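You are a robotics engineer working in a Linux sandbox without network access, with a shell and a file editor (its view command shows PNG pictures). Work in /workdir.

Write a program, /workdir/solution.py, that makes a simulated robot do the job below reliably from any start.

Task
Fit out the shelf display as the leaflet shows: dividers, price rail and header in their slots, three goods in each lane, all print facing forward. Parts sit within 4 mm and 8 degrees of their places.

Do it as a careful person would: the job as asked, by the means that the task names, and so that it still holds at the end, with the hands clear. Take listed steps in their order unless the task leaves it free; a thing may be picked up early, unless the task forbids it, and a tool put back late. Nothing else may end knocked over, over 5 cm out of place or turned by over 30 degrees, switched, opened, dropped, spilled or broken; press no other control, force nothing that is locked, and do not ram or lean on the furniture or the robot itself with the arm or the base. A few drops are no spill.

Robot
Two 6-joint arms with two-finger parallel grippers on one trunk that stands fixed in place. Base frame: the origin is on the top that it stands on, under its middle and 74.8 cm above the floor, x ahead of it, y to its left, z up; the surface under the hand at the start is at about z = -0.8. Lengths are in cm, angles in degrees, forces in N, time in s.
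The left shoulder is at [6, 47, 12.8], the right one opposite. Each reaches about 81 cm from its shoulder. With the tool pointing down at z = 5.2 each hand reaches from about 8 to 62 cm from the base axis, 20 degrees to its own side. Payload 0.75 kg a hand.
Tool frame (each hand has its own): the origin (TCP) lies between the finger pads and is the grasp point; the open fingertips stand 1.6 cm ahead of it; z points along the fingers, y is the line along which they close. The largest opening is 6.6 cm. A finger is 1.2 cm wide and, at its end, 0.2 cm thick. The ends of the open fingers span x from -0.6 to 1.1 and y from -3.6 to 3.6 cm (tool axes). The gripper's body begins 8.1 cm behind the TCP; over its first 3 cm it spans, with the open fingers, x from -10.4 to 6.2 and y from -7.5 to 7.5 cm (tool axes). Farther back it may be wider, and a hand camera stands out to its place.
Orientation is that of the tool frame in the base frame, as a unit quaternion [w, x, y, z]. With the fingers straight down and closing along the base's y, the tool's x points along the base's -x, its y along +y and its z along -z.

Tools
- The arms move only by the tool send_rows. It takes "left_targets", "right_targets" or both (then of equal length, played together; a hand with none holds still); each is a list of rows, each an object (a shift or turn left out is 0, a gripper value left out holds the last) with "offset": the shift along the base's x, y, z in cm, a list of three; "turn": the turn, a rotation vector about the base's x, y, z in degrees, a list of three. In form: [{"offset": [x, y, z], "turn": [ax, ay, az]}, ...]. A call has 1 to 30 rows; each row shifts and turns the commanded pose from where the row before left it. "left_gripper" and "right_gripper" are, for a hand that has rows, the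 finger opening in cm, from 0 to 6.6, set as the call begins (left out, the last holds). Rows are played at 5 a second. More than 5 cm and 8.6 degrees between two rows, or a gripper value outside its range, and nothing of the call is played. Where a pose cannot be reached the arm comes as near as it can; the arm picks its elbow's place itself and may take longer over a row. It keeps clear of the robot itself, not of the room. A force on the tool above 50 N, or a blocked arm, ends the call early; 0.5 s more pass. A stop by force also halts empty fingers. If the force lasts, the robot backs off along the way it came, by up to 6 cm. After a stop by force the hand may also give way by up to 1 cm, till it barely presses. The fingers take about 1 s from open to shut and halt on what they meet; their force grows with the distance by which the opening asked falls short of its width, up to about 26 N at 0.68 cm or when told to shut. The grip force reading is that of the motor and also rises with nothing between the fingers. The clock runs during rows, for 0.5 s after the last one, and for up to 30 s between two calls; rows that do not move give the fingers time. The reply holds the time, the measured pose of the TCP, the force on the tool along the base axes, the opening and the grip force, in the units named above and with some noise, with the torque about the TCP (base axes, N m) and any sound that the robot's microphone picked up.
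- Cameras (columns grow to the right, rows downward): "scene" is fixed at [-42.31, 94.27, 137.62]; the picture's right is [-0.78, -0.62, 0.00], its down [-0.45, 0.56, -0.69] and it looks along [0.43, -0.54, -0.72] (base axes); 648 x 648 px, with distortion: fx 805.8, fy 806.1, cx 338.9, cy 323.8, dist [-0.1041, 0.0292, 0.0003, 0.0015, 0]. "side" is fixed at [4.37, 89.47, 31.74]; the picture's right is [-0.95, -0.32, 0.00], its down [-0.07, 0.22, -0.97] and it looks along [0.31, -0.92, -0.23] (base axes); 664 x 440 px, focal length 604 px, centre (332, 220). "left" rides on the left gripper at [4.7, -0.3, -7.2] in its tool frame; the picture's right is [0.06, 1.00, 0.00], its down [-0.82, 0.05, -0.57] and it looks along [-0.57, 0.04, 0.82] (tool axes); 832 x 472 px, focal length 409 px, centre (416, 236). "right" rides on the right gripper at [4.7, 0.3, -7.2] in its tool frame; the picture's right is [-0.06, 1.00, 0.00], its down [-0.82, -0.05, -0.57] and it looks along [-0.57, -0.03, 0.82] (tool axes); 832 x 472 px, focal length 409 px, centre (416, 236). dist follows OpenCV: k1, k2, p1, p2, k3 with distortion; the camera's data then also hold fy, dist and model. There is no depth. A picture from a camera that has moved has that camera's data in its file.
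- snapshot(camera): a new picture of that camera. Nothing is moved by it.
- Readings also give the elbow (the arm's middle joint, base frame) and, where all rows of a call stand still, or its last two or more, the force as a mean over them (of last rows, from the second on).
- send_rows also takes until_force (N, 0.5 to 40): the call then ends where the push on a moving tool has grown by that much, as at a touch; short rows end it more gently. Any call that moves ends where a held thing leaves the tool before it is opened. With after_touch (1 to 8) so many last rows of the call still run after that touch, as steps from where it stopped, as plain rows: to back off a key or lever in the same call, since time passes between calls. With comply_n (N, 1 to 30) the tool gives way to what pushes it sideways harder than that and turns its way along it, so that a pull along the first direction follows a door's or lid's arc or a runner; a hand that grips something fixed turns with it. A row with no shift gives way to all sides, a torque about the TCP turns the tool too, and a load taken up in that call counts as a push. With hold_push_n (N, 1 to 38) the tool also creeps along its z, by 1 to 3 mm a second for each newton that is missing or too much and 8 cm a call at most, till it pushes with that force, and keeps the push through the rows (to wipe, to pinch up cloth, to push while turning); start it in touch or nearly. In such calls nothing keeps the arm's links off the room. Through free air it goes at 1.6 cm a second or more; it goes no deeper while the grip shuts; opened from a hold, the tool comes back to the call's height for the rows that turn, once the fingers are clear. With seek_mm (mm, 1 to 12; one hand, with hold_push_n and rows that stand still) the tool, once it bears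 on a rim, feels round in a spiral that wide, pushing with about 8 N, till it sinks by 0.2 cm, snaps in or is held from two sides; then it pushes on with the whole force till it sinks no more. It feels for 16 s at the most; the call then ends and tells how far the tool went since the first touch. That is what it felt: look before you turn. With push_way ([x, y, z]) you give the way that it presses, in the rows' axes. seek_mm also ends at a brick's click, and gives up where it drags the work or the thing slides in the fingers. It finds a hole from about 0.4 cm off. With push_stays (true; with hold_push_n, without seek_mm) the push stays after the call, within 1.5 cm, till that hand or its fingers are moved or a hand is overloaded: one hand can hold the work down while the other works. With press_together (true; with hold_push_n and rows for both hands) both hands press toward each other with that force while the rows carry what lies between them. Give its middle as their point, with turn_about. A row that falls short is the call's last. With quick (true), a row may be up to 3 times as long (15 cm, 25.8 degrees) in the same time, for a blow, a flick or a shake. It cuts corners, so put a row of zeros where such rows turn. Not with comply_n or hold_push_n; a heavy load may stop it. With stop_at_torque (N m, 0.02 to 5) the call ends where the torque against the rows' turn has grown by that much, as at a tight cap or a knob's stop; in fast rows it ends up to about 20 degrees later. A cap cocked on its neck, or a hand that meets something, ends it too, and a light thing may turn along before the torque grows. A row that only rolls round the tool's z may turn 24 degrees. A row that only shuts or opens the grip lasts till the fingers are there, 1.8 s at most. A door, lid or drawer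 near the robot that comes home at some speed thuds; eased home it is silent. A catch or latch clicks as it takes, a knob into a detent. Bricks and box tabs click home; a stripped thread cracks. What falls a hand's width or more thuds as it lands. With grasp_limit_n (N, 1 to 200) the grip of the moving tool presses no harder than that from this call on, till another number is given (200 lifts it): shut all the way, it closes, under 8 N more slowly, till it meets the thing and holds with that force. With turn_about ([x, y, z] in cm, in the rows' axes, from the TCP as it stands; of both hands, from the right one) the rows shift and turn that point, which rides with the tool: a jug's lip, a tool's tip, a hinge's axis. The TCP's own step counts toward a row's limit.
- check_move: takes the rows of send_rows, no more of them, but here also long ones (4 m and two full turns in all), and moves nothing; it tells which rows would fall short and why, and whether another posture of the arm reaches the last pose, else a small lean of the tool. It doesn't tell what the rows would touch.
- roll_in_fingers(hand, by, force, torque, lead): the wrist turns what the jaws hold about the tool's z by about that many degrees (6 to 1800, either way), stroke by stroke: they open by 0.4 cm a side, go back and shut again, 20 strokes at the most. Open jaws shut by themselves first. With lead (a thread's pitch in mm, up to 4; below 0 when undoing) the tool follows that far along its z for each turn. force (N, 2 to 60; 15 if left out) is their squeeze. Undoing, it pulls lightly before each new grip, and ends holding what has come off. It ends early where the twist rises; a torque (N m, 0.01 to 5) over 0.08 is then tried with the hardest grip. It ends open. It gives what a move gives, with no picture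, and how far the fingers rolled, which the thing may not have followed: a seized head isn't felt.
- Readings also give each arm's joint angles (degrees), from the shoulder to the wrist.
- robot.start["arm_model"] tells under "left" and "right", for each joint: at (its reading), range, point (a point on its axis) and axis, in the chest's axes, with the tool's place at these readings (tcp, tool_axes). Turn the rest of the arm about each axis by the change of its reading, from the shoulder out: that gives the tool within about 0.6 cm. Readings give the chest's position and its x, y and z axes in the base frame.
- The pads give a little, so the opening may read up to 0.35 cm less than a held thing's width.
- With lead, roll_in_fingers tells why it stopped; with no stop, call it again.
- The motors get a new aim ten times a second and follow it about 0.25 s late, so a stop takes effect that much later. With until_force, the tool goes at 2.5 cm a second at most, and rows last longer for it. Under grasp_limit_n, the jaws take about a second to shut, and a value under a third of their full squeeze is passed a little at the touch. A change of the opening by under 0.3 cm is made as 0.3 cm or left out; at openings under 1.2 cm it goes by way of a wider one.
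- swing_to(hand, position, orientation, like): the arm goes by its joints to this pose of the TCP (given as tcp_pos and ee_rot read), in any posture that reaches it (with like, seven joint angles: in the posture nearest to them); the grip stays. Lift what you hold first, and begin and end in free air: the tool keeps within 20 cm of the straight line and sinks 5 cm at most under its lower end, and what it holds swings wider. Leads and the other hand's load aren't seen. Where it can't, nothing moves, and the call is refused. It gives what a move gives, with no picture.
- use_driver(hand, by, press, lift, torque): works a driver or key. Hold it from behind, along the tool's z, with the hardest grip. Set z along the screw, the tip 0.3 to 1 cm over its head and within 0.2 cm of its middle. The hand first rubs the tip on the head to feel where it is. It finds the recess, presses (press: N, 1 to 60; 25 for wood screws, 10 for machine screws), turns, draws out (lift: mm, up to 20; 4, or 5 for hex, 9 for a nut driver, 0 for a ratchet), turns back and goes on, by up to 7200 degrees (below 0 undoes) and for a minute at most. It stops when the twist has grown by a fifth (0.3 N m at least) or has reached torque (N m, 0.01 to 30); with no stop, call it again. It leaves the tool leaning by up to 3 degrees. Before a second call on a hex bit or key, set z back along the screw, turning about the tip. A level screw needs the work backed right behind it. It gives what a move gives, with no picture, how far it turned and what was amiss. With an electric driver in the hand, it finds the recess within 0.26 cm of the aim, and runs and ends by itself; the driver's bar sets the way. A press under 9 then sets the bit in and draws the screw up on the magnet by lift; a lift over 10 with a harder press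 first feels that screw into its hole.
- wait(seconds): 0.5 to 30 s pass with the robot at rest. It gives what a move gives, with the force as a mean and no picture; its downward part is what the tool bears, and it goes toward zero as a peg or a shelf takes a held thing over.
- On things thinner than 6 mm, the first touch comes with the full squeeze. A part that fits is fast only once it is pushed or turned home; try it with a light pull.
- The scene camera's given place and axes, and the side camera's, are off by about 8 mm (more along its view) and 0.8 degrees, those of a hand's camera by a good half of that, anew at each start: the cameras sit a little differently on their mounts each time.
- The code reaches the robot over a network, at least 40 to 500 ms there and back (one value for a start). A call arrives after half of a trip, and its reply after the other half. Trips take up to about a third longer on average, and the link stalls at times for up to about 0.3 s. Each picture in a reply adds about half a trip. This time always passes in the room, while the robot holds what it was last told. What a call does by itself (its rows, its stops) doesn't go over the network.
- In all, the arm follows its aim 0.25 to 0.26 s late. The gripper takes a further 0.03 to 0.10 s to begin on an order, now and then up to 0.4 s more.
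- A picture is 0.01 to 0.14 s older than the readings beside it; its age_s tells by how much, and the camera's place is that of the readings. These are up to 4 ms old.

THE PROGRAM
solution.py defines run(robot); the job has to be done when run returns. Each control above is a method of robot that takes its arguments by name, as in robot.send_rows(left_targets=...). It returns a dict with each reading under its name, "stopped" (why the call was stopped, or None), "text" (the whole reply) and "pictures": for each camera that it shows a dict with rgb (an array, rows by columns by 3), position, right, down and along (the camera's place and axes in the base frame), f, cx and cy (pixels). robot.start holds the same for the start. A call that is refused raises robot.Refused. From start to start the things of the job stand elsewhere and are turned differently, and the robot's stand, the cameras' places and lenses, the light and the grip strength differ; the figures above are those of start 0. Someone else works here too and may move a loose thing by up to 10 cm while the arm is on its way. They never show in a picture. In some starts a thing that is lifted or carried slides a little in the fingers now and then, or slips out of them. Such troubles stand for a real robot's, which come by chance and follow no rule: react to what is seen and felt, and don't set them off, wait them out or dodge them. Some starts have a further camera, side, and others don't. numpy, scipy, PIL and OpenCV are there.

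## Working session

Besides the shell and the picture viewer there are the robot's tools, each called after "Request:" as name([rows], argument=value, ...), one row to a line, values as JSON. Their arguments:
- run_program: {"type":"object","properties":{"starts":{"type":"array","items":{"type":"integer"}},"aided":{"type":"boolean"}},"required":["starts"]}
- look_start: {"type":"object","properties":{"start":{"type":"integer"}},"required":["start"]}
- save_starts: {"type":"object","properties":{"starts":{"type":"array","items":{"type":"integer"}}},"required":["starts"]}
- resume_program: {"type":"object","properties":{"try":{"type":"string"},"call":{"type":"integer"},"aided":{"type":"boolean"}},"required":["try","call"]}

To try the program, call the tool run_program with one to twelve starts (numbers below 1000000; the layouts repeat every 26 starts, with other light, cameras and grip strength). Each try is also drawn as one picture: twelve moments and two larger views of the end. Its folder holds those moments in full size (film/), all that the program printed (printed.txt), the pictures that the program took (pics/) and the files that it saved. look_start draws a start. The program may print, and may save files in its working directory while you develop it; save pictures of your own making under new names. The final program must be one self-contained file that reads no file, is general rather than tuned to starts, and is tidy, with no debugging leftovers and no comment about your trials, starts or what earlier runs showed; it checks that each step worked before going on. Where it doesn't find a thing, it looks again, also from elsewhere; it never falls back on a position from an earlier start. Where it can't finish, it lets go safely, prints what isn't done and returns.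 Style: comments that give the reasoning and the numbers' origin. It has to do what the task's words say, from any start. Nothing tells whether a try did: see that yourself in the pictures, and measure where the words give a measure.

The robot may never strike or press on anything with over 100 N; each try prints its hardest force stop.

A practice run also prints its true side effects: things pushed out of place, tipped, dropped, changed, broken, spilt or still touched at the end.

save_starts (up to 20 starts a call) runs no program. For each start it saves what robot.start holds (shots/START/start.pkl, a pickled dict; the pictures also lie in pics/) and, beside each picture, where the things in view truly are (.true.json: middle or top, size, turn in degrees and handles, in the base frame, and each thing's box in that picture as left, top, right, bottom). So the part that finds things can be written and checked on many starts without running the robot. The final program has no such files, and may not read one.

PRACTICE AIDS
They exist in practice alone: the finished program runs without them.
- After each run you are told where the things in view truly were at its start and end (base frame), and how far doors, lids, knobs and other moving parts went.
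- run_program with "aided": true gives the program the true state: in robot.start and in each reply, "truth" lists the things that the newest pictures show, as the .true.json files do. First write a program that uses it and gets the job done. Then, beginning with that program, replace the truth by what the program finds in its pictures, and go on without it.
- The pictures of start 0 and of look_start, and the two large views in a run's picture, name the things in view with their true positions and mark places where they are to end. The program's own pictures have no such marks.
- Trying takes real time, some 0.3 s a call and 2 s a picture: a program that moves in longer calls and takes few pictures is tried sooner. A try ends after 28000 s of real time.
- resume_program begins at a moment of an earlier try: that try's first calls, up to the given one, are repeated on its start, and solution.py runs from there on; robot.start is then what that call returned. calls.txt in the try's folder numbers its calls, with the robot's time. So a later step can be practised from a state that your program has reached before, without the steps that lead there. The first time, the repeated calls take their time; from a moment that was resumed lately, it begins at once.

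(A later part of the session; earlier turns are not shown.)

Request:
run_program(starts=[103,104,105,106,107,108,109,110,111,112,113,114])

```text
start 103: the program ran to its end; ended at 1855 s after 769 calls; force stops 0; side effects: none; picture: runs/038_start103/film.png
truly, at the start (base frame, cm): shelf divider middle [28.1, 29.7, 2.8], turned 5.0 degrees; shelf divider middle [28.4, 25.8, 2.8], turned 5.0 degrees; shelf divider middle [28.8, 21.9, 2.8], turned 5.0 degrees; shelf divider middle [29.1, 18.0, 2.8], turned 5.0 degrees; price rail middle [41.2, 25.0, 1.7], turned -85.0 degrees; header board middle [45.9, 25.4, 9.7], turned -85.0 degrees; dish soap bottle middle [15.4, -10.2, 6.3], turned 23.0 degrees; dish soap bottle middle [26.9, -27.0, 6.3], turned -90.0 degrees; dish soap bottle middle [46.2, -52.3, 6.3], turned 171.0 degrees; scouring powder can middle [23.8, -0.8, 5.2], turned -20.0 degrees; scouring powder can middle [35.2, -48.8, 5.2], turned -102.0 degrees; scouring powder can middle [25.2, -36.8, 5.2], turned 22.0 degrees; soap pad box middle [21.4, -19.0, 4.2], turned 166.0 degrees; soap pad box middle [41.5, -25.3, 4.2], turned -151.0 degrees; soap pad box middle [22.8, -51.1, 4.2], turned 50.0 degrees; leaflet middle [61.7, -7.2, 13.5], turned -84.0 degrees
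truly, at the end (base frame, cm): shelf divider middle [37.0, -7.7, 2.8], turned 5.0 degrees; shelf divider middle [35.9, 5.1, 2.8], turned 5.0 degrees; shelf divider middle [36.4, -1.3, 2.8], turned 5.0 degrees; shelf divider middle [37.6, -14.1, 2.8], turned 5.0 degrees; price rail middle [28.8, -5.2, 1.7], turned -85.0 degrees; header board middle [45.2, -3.8, 9.7], turned -85.0 degrees; dish soap bottle middle [41.2, 2.3, 7.8], turned -84.0 degrees; dish soap bottle middle [31.0, 1.5, 7.8], turned -86.0 degrees; dish soap bottle middle [36.2, 1.9, 7.8], turned -84.0 degrees; scouring powder can middle [41.8, -4.0, 6.7], turned -85.0 degrees; scouring powder can middle [36.6, -4.5, 6.7], turned -82.0 degrees; scouring powder can middle [31.6, -5.0, 6.7], turned -85.0 degrees; soap pad box middle [37.2, -10.9, 5.8], turned -85.0 degrees; soap pad box middle [42.3, -10.5, 5.8], turned -85.0 degrees; soap pad box middle [32.3, -11.4, 5.8], turned -85.0 degrees; leaflet middle [61.7, -7.2, 13.5], turned -84.0 degrees
The display is fitted out.

start 104: the program ran to its end; ended at 2265 s after 976 calls; force stops 0; side effects: none; picture: runs/038_start104/film.png
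truly, at the start (base frame, cm): shelf divider middle [27.4, 35.6, 2.8], turned 2.0 degrees; shelf divider middle [27.6, 31.5, 2.8], turned 2.0 degrees; shelf divider middle [27.8, 27.5, 2.8], turned 2.0 degrees; shelf divider middle [27.9, 23.4, 2.8], turned 2.0 degrees; price rail middle [40.2, 30.0, 1.7], turned -88.0 degrees; header board middle [45.1, 30.2, 10.0], turned -88.0 degrees; dish soap bottle middle [27.2, -20.2, 6.4], turned -115.0 degrees; dish soap bottle middle [32.2, -32.2, 6.4], turned 24.0 degrees; dish soap bottle middle [43.3, -13.8, 6.4], turned 9.0 degrees; scouring powder can middle [43.0, -21.8, 5.3], turned -60.0 degrees; scouring powder can middle [43.3, -29.5, 5.3], turned -99.0 degrees; scouring powder can middle [22.7, -10.4, 5.3], turned -38.0 degrees; soap pad box middle [17.2, -26.7, 4.3], turned 131.0 degrees; soap pad box middle [16.7, 4.7, 4.3], turned -42.0 degrees; soap pad box middle [55.8, -31.1, 4.3], turned 20.0 degrees; leaflet middle [59.5, 1.6, 12.2], turned -90.0 degrees
truly, at the end (base frame, cm): shelf divider middle [34.0, 10.8, 2.8], turned 2.0 degrees; shelf divider middle [34.3, 4.1, 2.8], turned 2.0 degrees; shelf divider middle [34.9, -9.2, 2.8], turned 2.0 degrees; shelf divider middle [34.5, -2.6, 2.8], turned 2.0 degrees; price rail middle [26.2, 0.4, 1.7], turned -88.0 degrees; header board middle [43.1, 1.1, 10.0], turned -88.0 degrees; dish soap bottle middle [39.5, 7.6, 8.0], turned -88.0 degrees; dish soap bottle middle [28.9, 7.2, 8.0], turned -87.0 degrees; dish soap bottle middle [34.1, 7.6, 8.0], turned -87.0 degrees; scouring powder can middle [34.5, 0.9, 6.9], turned -88.0 degrees; scouring powder can middle [29.3, 0.5, 6.9], turned -87.0 degrees; scouring powder can middle [39.8, 1.0, 6.9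], turned -86.0 degrees; soap pad box middle [34.8, -6.0, 5.9], turned -88.0 degrees; soap pad box middle [39.9, -5.7, 5.9], turned -87.0 degrees; soap pad box middle [29.4, -6.2, 5.9], turned -88.0 degrees
The display is fitted out.

start 105: the program ran to its end; ended at 1908 s after 847 calls; force stops 0; side effects: none; picture: runs/038_start105/film.png
truly, at the start (base frame, cm): shelf divider middle [28.9, 31.4, 2.8], turned 1.0 degrees; shelf divider middle [28.9, 27.6, 2.8], turned 1.0 degrees; shelf divider middle [29.0, 23.8, 2.8], turned 1.0 degrees; shelf divider middle [29.0, 20.0, 2.8], turned 1.0 degrees; price rail middle [41.7, 25.9, 1.8], turned -89.0 degrees; header board middle [46.2, 26.0, 9.5], turned -89.0 degrees; dish soap bottle middle [31.2, -23.0, 6.2], turned -157.0 degrees; dish soap bottle middle [21.8, -47.0, 6.2], turned -27.0 degrees; dish soap bottle middle [46.4, -18.1, 6.2], turned 92.0 degrees; scouring powder can middle [22.4, 4.5, 5.1], turned 48.0 degrees; scouring powder can middle [34.0, -34.1, 5.1], turned -90.0 degrees; scouring powder can middle [53.4, -32.7, 5.1], turned 176.0 degrees; soap pad box middle [29.4, -42.0, 4.2], turned -173.0 degrees; soap pad box middle [17.4, -31.4, 4.2], turned -97.0 degrees; soap pad box middle [42.8, -41.6, 4.2], turned -166.0 degrees; leaflet middle [60.0, -5.8, 12.4], turned -89.0 degrees
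truly, at the end (base frame, cm): shelf divider middle [34.8, 6.2, 2.8], turned 1.0 degrees; shelf divider middle [34.8, -0.1, 2.8], turned 1.0 degrees; shelf divider middle [34.9, -6.3, 2.8], turned 1.0 degrees; shelf divider middle [35.0, -12.6, 2.8], turned 1.0 degrees; price rail middle [27.2, -3.2, 1.8], turned -89.0 degrees; header board middle [42.8, -3.1, 9.5], turned -89.0 degrees; dish soap bottle middle [39.6, 3.2, 7.7], turned -88.0 degrees; dish soap bottle middle [30.0, 3.1, 7.7], turned -90.0 degrees; dish soap bottle middle [35.0, 3.0, 7.7], turned -88.0 degrees; scouring powder can middle [29.8, -3.3, 6.7], turned -90.0 degrees; scouring powder can middle [39.7, -3.2, 6.7], turned -88.0 degrees; scouring powder can middle [34.9, -3.2, 6.7], turned -89.0 degrees; soap pad box middle [34.9, -9.5, 5.7], turned -88.0 degrees; soap pad box middle [30.0, -9.4, 5.7], turned -89.0 degrees; soap pad box middle [39.8, -9.4, 5.7], turned -89.0 degrees; leaflet middle [60.0, -5.8, 12.4], turned -89.0 degrees
The display is fitted out.

start 106: the program ran to its end; ended at 2253 s after 927 calls; force stops 0; side effects: none; picture: runs/038_start106/film.png
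truly, at the start (base frame, cm): shelf divider middle [33.5, 27.6, 2.7], turned -1.0 degrees; shelf divider middle [33.4, 23.8, 2.7], turned -1.0 degrees; shelf divider middle [33.3, 20.0, 2.7], turned -1.0 degrees; shelf divider middle [33.3, 16.2, 2.7], turned -1.0 degrees; price rail middle [46.1, 21.6, 1.7], turned -91.0 degrees; header board middle [50.6, 21.6, 9.4], turned -91.0 degrees; dish soap bottle middle [16.5, -5.7, 6.1], turned -24.0 degrees; dish soap bottle middle [40.0, -55.4, 6.1], turned -110.0 degrees; dish soap bottle middle [29.1, -56.2, 6.1], turned -100.0 degrees; scouring powder can middle [39.1, -30.4, 5.0], turned 133.0 degrees; scouring powder can middle [13.6, -21.3, 5.0], turned 179.0 degrees; scouring powder can middle [24.7, -14.7, 5.0], turned 71.0 degrees; soap pad box middle [24.9, -30.7, 4.1], turned -27.0 degrees; soap pad box middle [48.2, -30.6, 4.1], turned 77.0 degrees; soap pad box middle [41.4, -38.2, 4.1], turned -112.0 degrees; leaflet middle [63.3, -10.7, 13.5], turned -91.0 degrees
truly, at the end (base frame, cm): shelf divider middle [38.5, 2.1, 2.7], turned -1.0 degrees; shelf divider middle [38.4, -4.1, 2.7], turned -1.0 degrees; shelf divider middle [38.1, -16.6, 2.7], turned -1.0 degrees; shelf divider middle [38.3, -10.3, 2.7], turned -1.0 degrees; price rail middle [30.7, -7.0, 1.7], turned -91.0 degrees; header board middle [46.6, -7.4, 9.4], turned -91.0 degrees; dish soap bottle middle [43.4, -1.1, 7.6], turned -88.0 degrees; dish soap bottle middle [38.5, -0.7, 7.6], turned -92.0 degrees; dish soap bottle middle [33.7, -0.8, 7.6], turned -92.0 degrees; scouring powder can middle [33.2, -7.0, 6.5], turned -91.0 degrees; scouring powder can middle [38.2, -7.1, 6.5], turned -91.0 degrees; scouring powder can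 middle [43.1, -7.2, 6.5], turned -89.0 degrees; soap pad box middle [38.1, -13.4, 5.6], turned -91.0 degrees; soap pad box middle [33.4, -13.3, 5.6], turned -91.0 degrees; soap pad box middle [43.0, -13.4, 5.6], turned -91.0 degrees; leaflet middle [63.3, -10.7, 13.5], turned -91.0 degrees
The display is fitted out.

start 107: the program ran to its end; ended at 2152 s after 885 calls; force stops 0; side effects: none; picture: runs/038_start107/film.png
truly, at the start (base frame, cm): shelf divider middle [25.9, 37.6, 3.5], turned 5.0 degrees; shelf divider middle [26.2, 33.5, 3.5], turned 5.0 degrees; shelf divider middle [26.6, 29.4, 3.5], turned 5.0 degrees; shelf divider middle [26.9, 25.2, 3.5], turned 5.0 degrees; price rail middle [38.9, 32.5, 2.3], turned -85.0 degrees; header board middle [43.8, 32.9, 10.8], turned -85.0 degrees; dish soap bottle middle [30.1, -39.7, 7.2], turned 22.0 degrees; dish soap bottle middle [18.6, -32.7, 7.2], turned 168.0 degrees; dish soap bottle middle [25.1, -23.5, 7.2], turned -139.0 degrees; scouring powder can middle [12.8, -2.8, 6.0], turned 63.0 degrees; scouring powder can middle [35.0, -18.1, 6.0], turned 138.0 degrees; scouring powder can middle [44.6, -17.6, 6.0], turned 58.0 degrees; soap pad box middle [43.4, -39.8, 5.0], turned -13.0 degrees; soap pad box middle [20.1, -14.4, 5.0], turned 56.0 degrees; soap pad box middle [52.7, -33.8, 5.0], turned -7.0 degrees; leaflet middle [59.5, 2.1, 12.9], turned -85.0 degrees
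truly, at the end (base frame, cm): shelf divider middle [33.5, 13.2, 3.5], turned 5.0 degrees; shelf divider middle [34.1, 6.4, 3.5], turned 5.0 degrees; shelf divider middle [34.6, -0.4, 3.5], turned 5.0 degrees; shelf divider middle [35.2, -7.2, 3.5], turned 5.0 degrees; price rail middle [26.0, 2.3, 2.3], turned -85.0 degrees; header board middle [43.4, 3.7, 10.8], turned -85.0 degrees; dish soap bottle middle [28.4, 9.4, 8.8], turned -84.0 degrees; dish soap bottle middle [33.9, 9.8, 8.8], turned -85.0 degrees; dish soap bottle middle [39.2, 10.2, 8.8], turned -84.0 degrees; scouring powder can middle [34.4, 3.0, 7.7], turned -85.0 degrees; scouring powder can middle [39.6, 3.5, 7.7], turned -85.0 degrees; scouring powder can middle [29.1, 2.6, 7.7], turned -85.0 degrees; soap pad box middle [29.6, -4.3, 6.6], turned -85.0 degrees; soap pad box middle [40.3, -3.3, 6.6], turned -85.0 degrees; soap pad box middle [34.8, -3.8, 6.6], turned -85.0 degrees
The display is fitted out.

start 108: the program ran to its end; ended at 2888 s after 1246 calls; force stops 0; side effects: none; picture: runs/038_start108/film.png
truly, at the start (base frame, cm): shelf divider middle [31.4, 35.5, 3.0], turned 3.0 degrees; shelf divider middle [31.6, 31.4, 3.0], turned 3.0 degrees; shelf divider middle [31.8, 27.4, 3.0], turned 3.0 degrees; shelf divider middle [32.1, 23.3, 3.0], turned 3.0 degrees; price rail middle [44.3, 30.1, 1.9], turned -87.0 degrees; header board middle [49.1, 30.4, 10.1], turned -87.0 degrees; dish soap bottle middle [37.7, -31.8, 6.6], turned -73.0 degrees; dish soap bottle middle [26.8, -31.3, 6.6], turned 154.0 degrees; dish soap bottle middle [45.9, -15.6, 6.6], turned 22.0 degrees; scouring powder can middle [16.1, 7.0, 5.5], turned -178.0 degrees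; scouring powder can middle [22.4, -2.6, 5.5], turned -108.0 degrees; scouring powder can middle [46.3, -23.6, 5.5], turned 46.0 degrees; soap pad box middle [17.0, -22.7, 4.4], turned -56.0 degrees; soap pad box middle [33.8, -20.4, 4.4], turned -111.0 degrees; soap pad box middle [58.8, -38.2, 4.4], turned 65.0 degrees; leaflet middle [64.3, 2.1, 13.1], turned -87.0 degrees
truly, at the end (base frame, cm): shelf divider middle [38.3, 10.8, 3.0], turned 3.0 degrees; shelf divider middle [39.5, -9.2, 3.0], turned 3.0 degrees; shelf divider middle [38.7, 4.1, 3.0], turned 3.0 degrees; shelf divider middle [39.2, -2.6, 3.0], turned 3.0 degrees; price rail middle [30.7, 0.3, 1.9], turned -87.0 degrees; header board middle [47.5, 1.3, 10.1], turned -87.0 degrees; dish soap bottle middle [38.4, 7.4, 8.2], turned -87.0 degrees; dish soap bottle middle [43.7, 7.8, 8.2], turned -90.0 degrees; dish soap bottle middle [33.4, 7.0, 8.2], turned -86.0 degrees; scouring powder can middle [44.1, 1.2, 7.1], turned -86.0 degrees; scouring powder can middle [39.0, 0.8, 7.1], turned -87.0 degrees; scouring powder can middle [33.7, 0.6, 7.1], turned -87.0 degrees; soap pad box middle [34.0, -6.1, 6.1], turned -87.0 degrees; soap pad box middle [44.4, -5.6, 6.1], turned -86.0 degrees; soap pad box middle [39.4, -5.7, 6.1], turned -88.0 degrees
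The display is fitted out.

start 109: the program ran to its end; ended at 2088 s after 806 calls; force stops 0; side effects: none; picture: runs/038_start109/film.png
truly, at the start (base frame, cm): shelf divider middle [26.2, 33.3, 3.5], turned 2.0 degrees; shelf divider middle [26.4, 29.0, 3.5], turned 2.0 degrees; shelf divider middle [26.5, 24.7, 3.5], turned 2.0 degrees; shelf divider middle [26.7, 20.4, 3.5], turned 2.0 degrees; price rail middle [38.9, 27.3, 2.4], turned -88.0 degrees; header board middle [44.0, 27.5, 11.1], turned -88.0 degrees; dish soap bottle middle [58.5, -34.0, 7.4], turned 180.0 degrees; dish soap bottle middle [13.2, -22.6, 7.4], turned 136.0 degrees; dish soap bottle middle [25.2, -47.8, 7.4], turned 8.0 degrees; scouring powder can middle [10.5, -7.5, 6.2], turned -97.0 degrees; scouring powder can middle [20.1, -36.6, 6.2], turned -11.0 degrees; scouring powder can middle [39.7, -31.1, 6.2], turned 77.0 degrees; soap pad box middle [37.5, -21.7, 5.1], turned -77.0 degrees; soap pad box middle [30.6, -36.6, 5.1], turned -124.0 degrees; soap pad box middle [42.1, -42.5, 5.1], turned 77.0 degrees; leaflet middle [58.1, -5.1, 13.5], turned -89.0 degrees
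truly, at the end (base frame, cm): shelf divider middle [32.7, 8.7, 3.5], turned 2.0 degrees; shelf divider middle [32.9, 1.6, 3.5], turned 2.0 degrees; shelf divider middle [33.4, -12.6, 3.5], turned 2.0 degrees; shelf divider middle [33.2, -5.5, 3.5], turned 2.0 degrees; price rail middle [24.3, -2.3, 2.4], turned -88.0 degrees; header board middle [42.2, -1.7, 11.1], turned -88.0 degrees; dish soap bottle middle [27.2, 4.8, 9.1], turned -89.0 degrees; dish soap bottle middle [38.1, 5.4, 9.1], turned -88.0 degrees; dish soap bottle middle [32.7, 4.9, 9.1], turned -89.0 degrees; scouring powder can middle [38.5, -1.6, 7.9], turned -88.0 degrees; scouring powder can middle [27.5, -2.0, 7.9], turned -87.0 degrees; scouring powder can middle [33.0, -1.9, 7.9], turned -89.0 degrees; soap pad box middle [38.8, -8.8, 6.8], turned -88.0 degrees; soap pad box middle [33.3, -9.0, 6.8], turned -88.0 degrees; soap pad box middle [27.7, -9.2, 6.8], turned -88.0 degrees; leaflet middle [58.1, -5.1, 13.5], turned -89.0 degrees
The display is fitted out.

start 110: the program ran to its end; ended at 1855 s after 777 calls; force stops 0; side effects: none; picture: runs/038_start110/film.png
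truly, at the start (base frame, cm): shelf divider middle [32.0, 27.0, 3.2], turned -5.0 degrees; shelf divider middle [31.6, 22.9, 3.2], turned -5.0 degrees; shelf divider middle [31.3, 18.8, 3.2], turned -5.0 degrees; shelf divider middle [30.9, 14.6, 3.2], turned -5.0 degrees; price rail middle [43.9, 19.8, 2.1], turned -95.0 degrees; header board middle [48.9, 19.4, 10.6], turned -95.0 degrees; dish soap bottle middle [31.7, -42.7, 6.9], turned -51.0 degrees; dish soap bottle middle [23.0, -37.9, 6.9], turned -161.0 degrees; dish soap bottle middle [27.7, -27.9, 6.9], turned 81.0 degrees; scouring powder can middle [18.2, -15.2, 5.8], turned 107.0 degrees; scouring powder can middle [30.2, -54.2, 5.8], turned -112.0 degrees; scouring powder can middle [36.3, -34.3, 5.8], turned -54.0 degrees; soap pad box middle [10.6, -27.8, 4.7], turned -88.0 degrees; soap pad box middle [17.3, -56.5, 4.7], turned 62.0 degrees; soap pad box middle [44.8, -52.3, 4.7], turned 11.0 degrees; leaflet middle [55.9, -16.4, 12.0], turned -90.0 degrees
truly, at the end (base frame, cm): shelf divider middle [35.4, 1.7, 3.2], turned -5.0 degrees; shelf divider middle [34.8, -5.1, 3.2], turned -5.0 degrees; shelf divider middle [33.6, -18.7, 3.2], turned -5.0 degrees; shelf divider middle [34.2, -12.0, 3.2], turned -5.0 degrees; price rail middle [26.1, -7.9, 2.1], turned -95.0 degrees; header board middle [43.3, -9.2, 10.6], turned -95.0 degrees; dish soap bottle middle [29.8, -1.3, 8.6], turned -94.0 degrees; dish soap bottle middle [35.0, -1.6, 8.6], turned -95.0 degrees; dish soap bottle middle [40.5, -2.2, 8.6], turned -95.0 degrees; scouring powder can middle [34.5, -8.4, 7.4], turned -95.0 degrees; scouring powder can middle [29.3, -8.0, 7.4], turned -95.0 degrees; scouring powder can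 middle [39.8, -9.0, 7.4], turned -96.0 degrees; soap pad box middle [28.7, -14.8, 6.4], turned -95.0 degrees; soap pad box middle [34.0, -15.3, 6.4], turned -95.0 degrees; soap pad box middle [39.2, -15.7, 6.4], turned -95.0 degrees; leaflet middle [55.9, -16.4, 12.0], turned -90.0 degrees
The display is fitted out.

start 111: the program ran to its end; ended at 1773 s after 761 calls; force stops 0; side effects: none; picture: runs/038_start111/film.png
truly, at the start (base frame, cm): shelf divider middle [15.0, 32.3, 3.3], turned 14.0 degrees; shelf divider middle [15.9, 28.5, 3.3], turned 14.0 degrees; shelf divider middle [16.9, 24.7, 3.3], turned 14.0 degrees; shelf divider middle [17.8, 20.9, 3.3], turned 14.0 degrees; price rail middle [28.7, 29.7, 2.3], turned -76.0 degrees; header board middle [33.2, 30.8, 10.3], turned -76.0 degrees; dish soap bottle middle [19.8, -11.7, 6.8], turned 95.0 degrees; dish soap bottle middle [10.3, -19.9, 6.8], turned 14.0 degrees; dish soap bottle middle [38.7, -38.6, 6.8], turned 148.0 degrees; scouring powder can middle [53.9, -30.3, 5.8], turned -6.0 degrees; scouring powder can middle [43.2, -29.1, 5.8], turned 169.0 degrees; scouring powder can middle [18.4, -40.1, 5.8], turned -46.0 degrees; soap pad box middle [29.3, -20.6, 4.8], turned 177.0 degrees; soap pad box middle [43.0, -8.1, 4.8], turned 112.0 degrees; soap pad box middle [20.2, -23.9, 4.8], turned 96.0 degrees; leaflet middle [54.5, 2.1, 14.2], turned -76.0 degrees
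truly, at the end (base frame, cm): shelf divider middle [26.5, 9.3, 3.3], turned 14.0 degrees; shelf divider middle [31.2, -9.6, 3.3], turned 14.0 degrees; shelf divider middle [28.0, 2.9, 3.3], turned 14.0 degrees; shelf divider middle [29.6, -3.3, 3.3], turned 14.0 degrees; price rail middle [21.1, -2.1, 2.3], turned -76.0 degrees; header board middle [37.1, 2.0, 10.3], turned -76.0 degrees; dish soap bottle middle [22.3, 5.0, 8.4], turned -78.0 degrees; dish soap bottle middle [32.1, 7.4, 8.4], turned -75.0 degrees; dish soap bottle middle [27.2, 6.0, 8.4], turned -75.0 degrees; scouring powder can middle [24.0, -1.4, 7.3], turned -77.0 degrees; scouring powder can middle [28.8, -0.1, 7.3], turned -75.0 degrees; scouring powder can middle [33.8, 1.1, 7.3], turned -76.0 degrees; soap pad box middle [35.3, -5.2, 6.3], turned -76.0 degrees; soap pad box middle [25.6, -7.8, 6.3], turned -76.0 degrees; soap pad box middle [30.3, -6.4, 6.3], turned -76.0 degrees
The display is fitted out.

start 112: the program ran to its end; ended at 1957 s after 828 calls; force stops 0; side effects: none; picture: runs/038_start112/film.png
truly, at the start (base frame, cm): shelf divider middle [23.0, 34.4, 2.5], turned 11.0 degrees; shelf divider middle [23.7, 30.7, 2.5], turned 11.0 degrees; shelf divider middle [24.4, 27.0, 2.5], turned 11.0 degrees; shelf divider middle [25.2, 23.2, 2.5], turned 11.0 degrees; price rail middle [36.6, 31.2, 1.4], turned -79.0 degrees; header board middle [41.1, 32.1, 9.2], turned -79.0 degrees; dish soap bottle middle [40.4, -16.6, 5.8], turned -95.0 degrees; dish soap bottle middle [48.5, -47.8, 5.8], turned 52.0 degrees; dish soap bottle middle [32.7, -27.6, 5.8], turned 25.0 degrees; scouring powder can middle [11.7, -19.5, 4.8], turned -175.0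 degrees; scouring powder can middle [22.7, -19.7, 4.8], turned 168.0 degrees; scouring powder can middle [17.9, -8.6, 4.8], turned 151.0 degrees; soap pad box middle [60.5, -26.1, 3.8], turned -79.0 degrees; soap pad box middle [30.8, -20.2, 3.8], turned -35.0 degrees; soap pad box middle [40.2, -26.2, 3.8], turned 63.0 degrees; leaflet middle [60.1, 3.2, 13.4], turned -79.0 degrees
truly, at the end (base frame, cm): shelf divider middle [33.2, 10.6, 2.5], turned 11.0 degrees; shelf divider middle [36.8, -7.8, 2.5], turned 11.0 degrees; shelf divider middle [34.3, 4.5, 2.5], turned 11.0 degrees; shelf divider middle [35.5, -1.7, 2.5], turned 11.0 degrees; price rail middle [27.4, -0.1, 1.4], turned -79.0 degrees; header board middle [43.1, 2.9, 9.2], turned -79.0 degrees; dish soap bottle middle [38.7, 8.5, 7.4], turned -79.0 degrees; dish soap bottle middle [29.0, 6.6, 7.4], turned -80.0 degrees; dish soap bottle middle [33.8, 7.6, 7.4], turned -77.0 degrees; scouring powder can middle [34.8, 1.5, 6.3], turned -79.0 degrees; scouring powder can middle [39.7, 2.5, 6.3], turned -79.0 degrees; scouring powder can middle [30.2, 0.5, 6.3], turned -79.0 degrees; soap pad box middle [31.1, -5.7, 5.4], turned -79.0 degrees; soap pad box middle [40.9, -3.6, 5.4], turned -80.0 degrees; soap pad box middle [36.1, -4.7, 5.4], turned -79.0 degrees
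The display is fitted out.

start 113: the program ran to its end; ended at 1838 s after 719 calls; force stops 0; side effects: none; picture: runs/038_start113/film.png
truly, at the start (base frame, cm): shelf divider middle [26.4, 34.6, 3.5], turned 3.0 degrees; shelf divider middle [26.6, 30.5, 3.5], turned 3.0 degrees; shelf divider middle [26.8, 26.5, 3.5], turned 3.0 degrees; shelf divider middle [27.0, 22.4, 3.5], turned 3.0 degrees; price rail middle [39.2, 29.2, 2.4], turned -87.0 degrees; header board middle [44.1, 29.5, 10.6], turned -87.0 degrees; dish soap bottle middle [28.3, -43.7, 7.1], turned -178.0 degrees; dish soap bottle middle [47.3, -31.7, 7.1], turned -159.0 degrees; dish soap bottle middle [17.7, -6.7, 7.1], turned 32.0 degrees; scouring powder can middle [21.2, -35.9, 6.0], turned -148.0 degrees; scouring powder can middle [39.6, -36.4, 6.0], turned -163.0 degrees; scouring powder can middle [44.7, -47.8, 6.0], turned -103.0 degrees; soap pad box middle [26.6, -23.8, 4.9], turned 74.0 degrees; soap pad box middle [34.5, -18.1, 4.9], turned 130.0 degrees; soap pad box middle [44.4, -22.4, 4.9], turned -145.0 degrees; leaflet middle [60.5, -3.8, 12.9], turned -88.0 degrees
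truly, at the end (base frame, cm): shelf divider middle [33.2, 9.9, 3.5], turned 3.0 degrees; shelf divider middle [33.7, 3.2, 3.5], turned 3.0 degrees; shelf divider middle [34.0, -3.5, 3.5], turned 3.0 degrees; shelf divider middle [34.4, -10.2, 3.5], turned 3.0 degrees; price rail middle [25.6, -0.6, 2.4], turned -87.0 degrees; header board middle [42.4, 0.3, 10.6], turned -87.0 degrees; dish soap bottle middle [28.4, 6.2, 8.7], turned -88.0 degrees; dish soap bottle middle [33.4, 6.6, 8.7], turned -86.0 degrees; dish soap bottle middle [38.7, 6.7, 8.7], turned -86.0 degrees; scouring powder can middle [28.7, -0.4, 7.6], turned -87.0 degrees; scouring powder can middle [39.0, 0.2, 7.6], turned -87.0 degrees; scouring powder can middle [33.7, -0.2, 7.6], turned -86.0 degrees; soap pad box middle [29.1, -7.3, 6.6], turned -86.0 degrees; soap pad box middle [34.1, -6.8, 6.6], turned -87.0 degrees; soap pad box middle [39.4, -6.4, 6.6], turned -87.0 degrees; leaflet middle [60.5, -3.8, 12.9], turned -88.0 degrees
The display is fitted out.

start 114: the program ran to its end; ended at 1878 s after 847 calls; force stops 0; side effects: none; picture: runs/038_start114/film.png
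truly, at the start (base frame, cm): shelf divider middle [23.3, 33.5, 3.0], turned 9.0 degrees; shelf divider middle [23.9, 29.7, 3.0], turned 9.0 degrees; shelf divider middle [24.5, 26.0, 3.0], turned 9.0 degrees; shelf divider middle [25.0, 22.2, 3.0], turned 9.0 degrees; price rail middle [36.8, 29.7, 2.0], turned -81.0 degrees; header board middle [41.3, 30.4, 9.7], turned -81.0 degrees; dish soap bottle middle [44.6, -36.5, 6.4], turned 26.0 degrees; dish soap bottle middle [19.9, -9.2, 6.4], turned 48.0 degrees; dish soap bottle middle [33.7, -18.4, 6.4], turned -81.0 degrees; scouring powder can middle [11.1, 0.8, 5.3], turned 79.0 degrees; scouring powder can middle [21.9, -18.2, 5.3], turned -165.0 degrees; scouring powder can middle [48.9, -49.9, 5.3], turned -166.0 degrees; soap pad box middle [33.5, -37.0, 4.4], turned 20.0 degrees; soap pad box middle [54.3, -28.0, 4.4], turned -142.0 degrees; soap pad box middle [42.2, -20.4, 4.4], turned -20.0 degrees; leaflet middle [59.2, 0.8, 13.4], turned -81.0 degrees
truly, at the end (base frame, cm): shelf divider middle [32.6, 9.3, 3.0], turned 9.0 degrees; shelf divider middle [35.4, -9.3, 3.0], turned 9.0 degrees; shelf divider middle [33.5, 3.1, 3.0], turned 9.0 degrees; shelf divider middle [34.5, -3.1, 3.0], turned 9.0 degrees; price rail middle [26.3, -1.1, 2.0], turned -81.0 degrees; header board middle [42.0, 1.2, 9.7], turned -81.0 degrees; dish soap bottle middle [28.0, 5.6, 7.9], turned -81.0 degrees; dish soap bottle middle [38.0, 6.9, 7.9], turned -82.0 degrees; dish soap bottle middle [33.0, 6.1, 7.9], turned -82.0 degrees; scouring powder can middle [29.1, -0.7, 6.9], turned -82.0 degrees; scouring powder can middle [38.8, 0.6, 6.9], turned -81.0 degrees; scouring powder can middle [34.0, 0.1, 6.9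], turned -82.0 degrees; soap pad box middle [30.0, -6.8, 5.9], turned -80.0 degrees; soap pad box middle [34.9, -6.1, 5.9], turned -81.0 degrees; soap pad box middle [39.7, -5.4, 5.9], turned -81.0 degrees
The display is fitted out.
```

```bash
cd /workdir/dev; python3 ju.py <<'E'
103 37.0 -7.7 2.8 5; 35.9 5.1 2.8 5; 36.4 -1.3 2.8 5; 37.6 -14.1 2.8 5; 28.8 -5.2 1.7 -85; 45.2 -3.8 9.7 -85; 41.2 2.3 7.8 -84; 31.0 1.5 7.8 -86; 36.2 1.9 7.8 -84; 41.8 -4.0 6.7 -85; 36.6 -4.5 6.7 -82; 31.6 -5.0 6.7 -85; 37.2 -10.9 5.8 -85; 42.3 -10.5 5.8 -85; 32.3 -11.4 5.8 -85
104 34.0 10.8 2.8 2; 34.3 4.1 2.8 2; 34.9 -9.2 2.8 2; 34.5 -2.6 2.8 2; 26.2 0.4 1.7 -88; 43.1 1.1 10.0 -88; 39.5 7.6 8.0 -88; 28.9 7.2 8.0 -87; 34.1 7.6 8.0 -87; 34.5 0.9 6.9 -88; 29.3 0.5 6.9 -87; 39.8 1.0 6.9 -86; 34.8 -6.0 5.9 -88; 39.9 -5.7 5.9 -87; 29.4 -6.2 5.9 -88
105 34.8 6.2 2.8 1; 34.8 -0.1 2.8 1; 34.9 -6.3 2.8 1; 35.0 -12.6 2.8 1; 27.2 -3.2 1.8 -89; 42.8 -3.1 9.5 -89; 39.6 3.2 7.7 -88; 30.0 3.1 7.7 -90; 35.0 3.0 7.7 -88; 29.8 -3.3 6.7 -90; 39.7 -3.2 6.7 -88; 34.9 -3.2 6.7 -89; 34.9 -9.5 5.7 -88; 30.0 -9.4 5.7 -89; 39.8 -9.4 5.7 -89
106 38.5 2.1 2.7 -1; 38.4 -4.1 2.7 -1; 38.1 -16.6 2.7 -1; 38.3 -10.3 2.7 -1; 30.7 -7.0 1.7 -91; 46.6 -7.4 9.4 -91; 43.4 -1.1 7.6 -88; 38.5 -0.7 7.6 -92; 33.7 -0.8 7.6 -92; 33.2 -7.0 6.5 -91; 38.2 -7.1 6.5 -91; 43.1 -7.2 6.5 -89; 38.1 -13.4 5.6 -91; 33.4 -13.3 5.6 -91; 43.0 -13.4 5.6 -91
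107 33.5 13.2 3.5 5; 34.1 6.4 3.5 5; 34.6 -0.4 3.5 5; 35.2 -7.2 3.5 5; 26.0 2.3 2.3 -85; 43.4 3.7 10.8 -85; 28.4 9.4 8.8 -84; 33.9 9.8 8.8 -85; 39.2 10.2 8.8 -84; 34.4 3.0 7.7 -85; 39.6 3.5 7.7 -85; 29.1 2.6 7.7 -85; 29.6 -4.3 6.6 -85; 40.3 -3.3 6.6 -85; 34.8 -3.8 6.6 -85
108 38.3 10.8 3.0 3; 39.5 -9.2 3.0 3; 38.7 4.1 3.0 3; 39.2 -2.6 3.0 3; 30.7 0.3 1.9 -87; 47.5 1.3 10.1 -87; 38.4 7.4 8.2 -87; 43.7 7.8 8.2 -90; 33.4 7.0 8.2 -86; 44.1 1.2 7.1 -86; 39.0 0.8 7.1 -87; 33.7 0.6 7.1 -87; 34.0 -6.1 6.1 -87; 44.4 -5.6 6.1 -86; 39.4 -5.7 6.1 -88
109 32.7 8.7 3.5 2; 32.9 1.6 3.5 2; 33.4 -12.6 3.5 2; 33.2 -5.5 3.5 2; 24.3 -2.3 2.4 -88; 42.2 -1.7 11.1 -88; 27.2 4.8 9.1 -89; 38.1 5.4 9.1 -88; 32.7 4.9 9.1 -89; 38.5 -1.6 7.9 -88; 27.5 -2.0 7.9 -87; 33.0 -1.9 7.9 -89; 38.8 -8.8 6.8 -88; 33.3 -9.0 6.8 -88; 27.7 -9.2 6.8 -88
110 35.4 1.7 3.2 -5; 34.8 -5.1 3.2 -5; 33.6 -18.7 3.2 -5; 34.2 -12.0 3.2 -5; 26.1 -7.9 2.1 -95; 43.3 -9.2 10.6 -95; 29.8 -1.3 8.6 -94; 35.0 -1.6 8.6 -95; 40.5 -2.2 8.6 -95; 34.5 -8.4 7.4 -95; 29.3 -8.0 7.4 -95; 39.8 -9.0 7.4 -96; 28.7 -14.8 6.4 -95; 34.0 -15.3 6.4 -95; 39.2 -15.7 6.4 -95
111 26.5 9.3 3.3 14; 31.2 -9.6 3.3 14; 28.0 2.9 3.3 14; 29.6 -3.3 3.3 14; 21.1 -2.1 2.3 -76; 37.1 2.0 10.3 -76; 22.3 5.0 8.4 -78; 32.1 7.4 8.4 -75; 27.2 6.0 8.4 -75; 24.0 -1.4 7.3 -77; 28.8 -0.1 7.3 -75; 33.8 1.1 7.3 -76; 35.3 -5.2 6.3 -76; 25.6 -7.8 6.3 -76; 30.3 -6.4 6.3 -76
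112 33.2 10.6 2.5 11; 36.8 -7.8 2.5 11; 34.3 4.5 2.5 11; 35.5 -1.7 2.5 11; 27.4 -0.1 1.4 -79; 43.1 2.9 9.2 -79; 38.7 8.5 7.4 -79; 29.0 6.6 7.4 -80; 33.8 7.6 7.4 -77; 34.8 1.5 6.3 -79; 39.7 2.5 6.3 -79; 30.2 0.5 6.3 -79; 31.1 -5.7 5.4 -79; 40.9 -3.6 5.4 -80; 36.1 -4.7 5.4 -79
113 33.2 9.9 3.5 3; 33.7 3.2 3.5 3; 34.0 -3.5 3.5 3; 34.4 -10.2 3.5 3; 25.6 -0.6 2.4 -87; 42.4 0.3 10.6 -87; 28.4 6.2 8.7 -88; 33.4 6.6 8.7 -86; 38.7 6.7 8.7 -86; 28.7 -0.4 7.6 -87; 39.0 0.2 7.6 -87; 33.7 -0.2 7.6 -86; 29.1 -7.3 6.6 -86; 34.1 -6.8 6.6 -87; 39.4 -6.4 6.6 -87
114 32.6 9.3 3.0 9; 35.4 -9.3 3.0 9; 33.5 3.1 3.0 9; 34.5 -3.1 3.0 9; 26.3 -1.1 2.0 -81; 42.0 1.2 9.7 -81; 28.0 5.6 7.9 -81; 38.0 6.9 7.9 -82; 33.0 6.1 7.9 -82; 29.1 -0.7 6.9 -82; 38.8 0.6 6.9 -81; 34.0 0.1 6.9 -82; 30.0 -6.8 5.9 -80; 34.9 -6.1 5.9 -81; 39.7 -5.4 5.9 -81
E
ls ../runs/038_start108; head -5 ../runs/038_start108/calls.txt; for d in ../runs/038_*; do echo $d; grep -i "stopped\|left the tool\|thud\|refus" $d/calls.txt | cut -c1-220 | head -5; done
```

```text
103 scale 0.976 places 9 panels 2.2 mm goods [0.7 1.7 0.4 1.1 1.2 1.5 0.9 0.3 0.4] dz 0.5@12 turn 3@10
104 scale 1.016 places 9 panels 1.0 mm goods [1.6 0.5 1.5 1.6 0.8 1.6 0.9 0.4 1.2] dz 0.5@5 turn 2@11
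105 scale 0.947 places 9 panels 1.1 mm goods [1.1 1.  2.  2.2 0.7 0.4 0.7 1.  0.2] dz 0.4@9 turn 1@6
106 scale 0.945 places 9 panels 2.4 mm goods [0.8 2.8 1.  3.1 1.8 1.5 1.  0.6 1.6] dz 0.4@9 turn 3@6
107 scale 1.035 places 9 panels 2.8 mm goods [1.1 1.1 1.2 0.5 0.8 0.5 0.6 1.2 1.1] dz 0.4@9 turn 1@6
108 scale 1.013 places 9 panels 1.0 mm goods [1.2 0.3 1.7 1.1 1.  1.3 1.6 1.  2.1] dz 0.4@5 turn 3@7
109 scale 1.077 places 9 panels 0.5 mm goods [1.7 2.4 2.6 1.9 1.5 0.8 0.9 0.8 0.8] dz 0.5@4 turn 1@10
110 scale 1.038 places 9 panels 0.9 mm goods [0.6 1.3 1.3 1.2 1.3 0.3 1.3 1.  1. ] dz 0.5@5 turn 1@11
111 scale 0.985 places 9 panels 1.9 mm goods [0.9 0.5 1.6 0.7 0.6 0.7 0.3 1.4 1.3] dz 0.7@4 turn 2@6
112 scale 0.949 places 9 panels 2.2 mm goods [1.6 0.2 0.7 1.9 1.9 0.5 2.7 2.4 0.8] dz 0.6@4 turn 2@8
113 scale 1.016 places 9 panels 0.8 mm goods [1.8 0.7 1.5 1.  0.6 1.2 2.  1.  1.5] dz 0.5@5 turn 1@6
114 scale 0.952 places 9 panels 0.8 mm goods [2.6 1.2 1.3 0.6 1.3 0.9 1.6 1.1 1. ] dz 0.5@4 turn 1@12
calls.txt
film
film.png
pics
printed.txt
solution.py
1 0.9 s swing_to
2 3.7 s send_rows
3 3.9 s snapshot
4 6.8 s send_rows
5 7.1 s snapshot
../runs/038_start103
../runs/038_start104
../runs/038_start105
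../runs/038_start106
../runs/038_start107
../runs/038_start108
../runs/038_start109
../runs/038_start110
../runs/038_start111
../runs/038_start112
../runs/038_start113
../runs/038_start114
```

View /workdir/runs/038_start108/film.png

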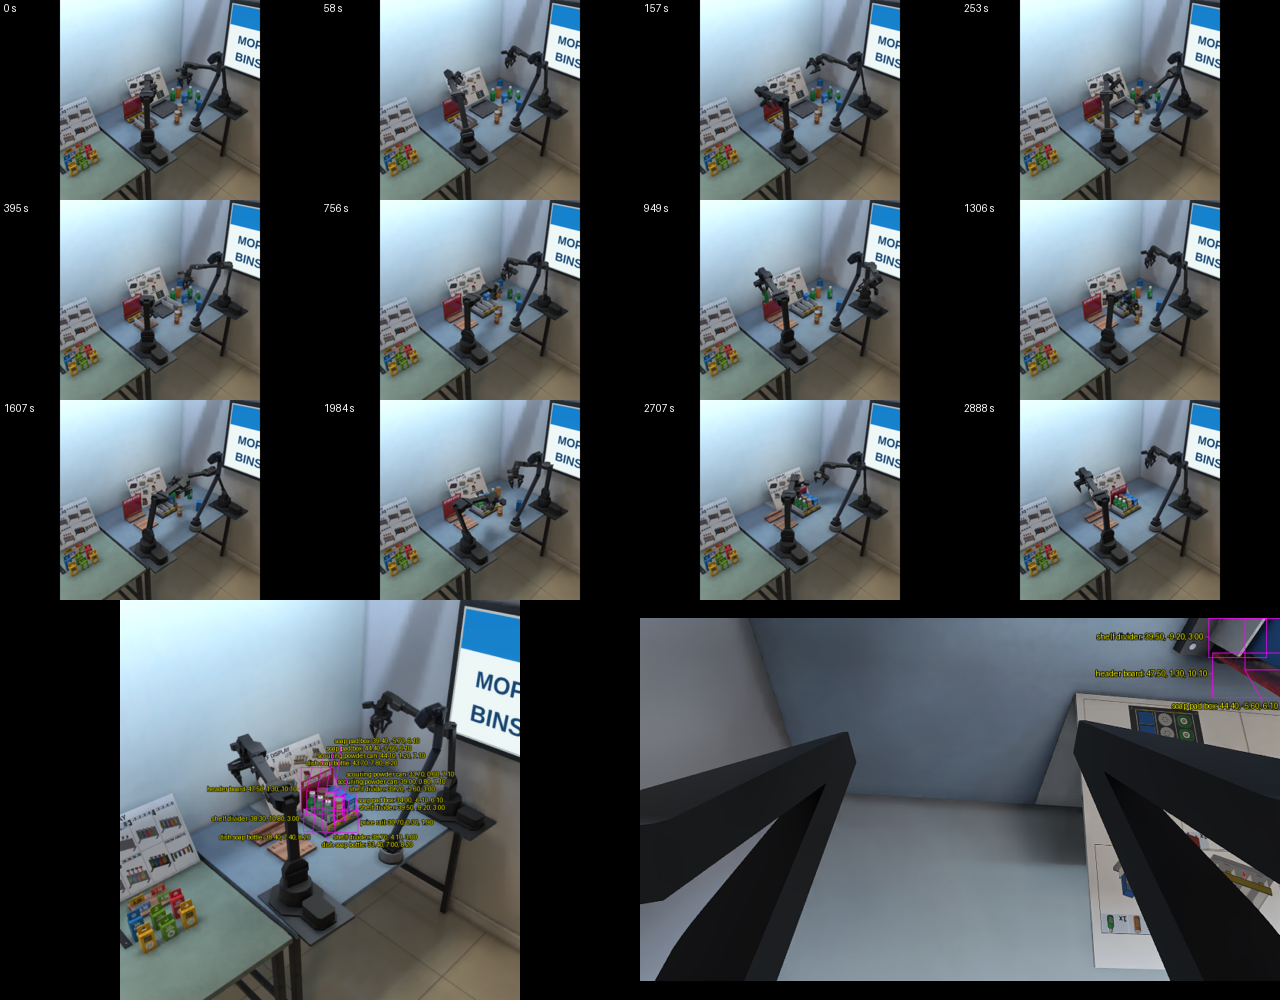

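```bash
cd /workdir/runs; for d in 038_*; do echo $d $(grep wait $d/calls.txt | awk '{print $1"@"$2}'); done; awk '{$1="";$2="";print}' 038_*/calls.txt | sort | uniq -c; ls 038_start108/pics | head -5; ls 038_start108/pics | wc -l; ls 038_start108/film
```

```text
038_start103
038_start104
038_start105
038_start106 335@747.6 497@1137.9
038_start107 490@1172.4 514@1229.7
038_start108 381@865.3 838@1953.7
038_start109
038_start110 184@467.2
038_start111 423@991.3
038_start112 698@1638.0
038_start113
038_start114 72@198.9 684@1484.1
   8111   s send_rows
   2238   s snapshot
     28   s swing_to
     11   s wait
000_left.json
000_left.png
000_right.json
000_right.png
000_scene.json
554
00_0s.png
01_58s.png
02_157s.png
03_253s.png
04_395s.png
05_756s.png
06_949s.png
07_1306s.png
08_1607s.png
09_1984s.png
10_2707s.png
11_2888s.png
```

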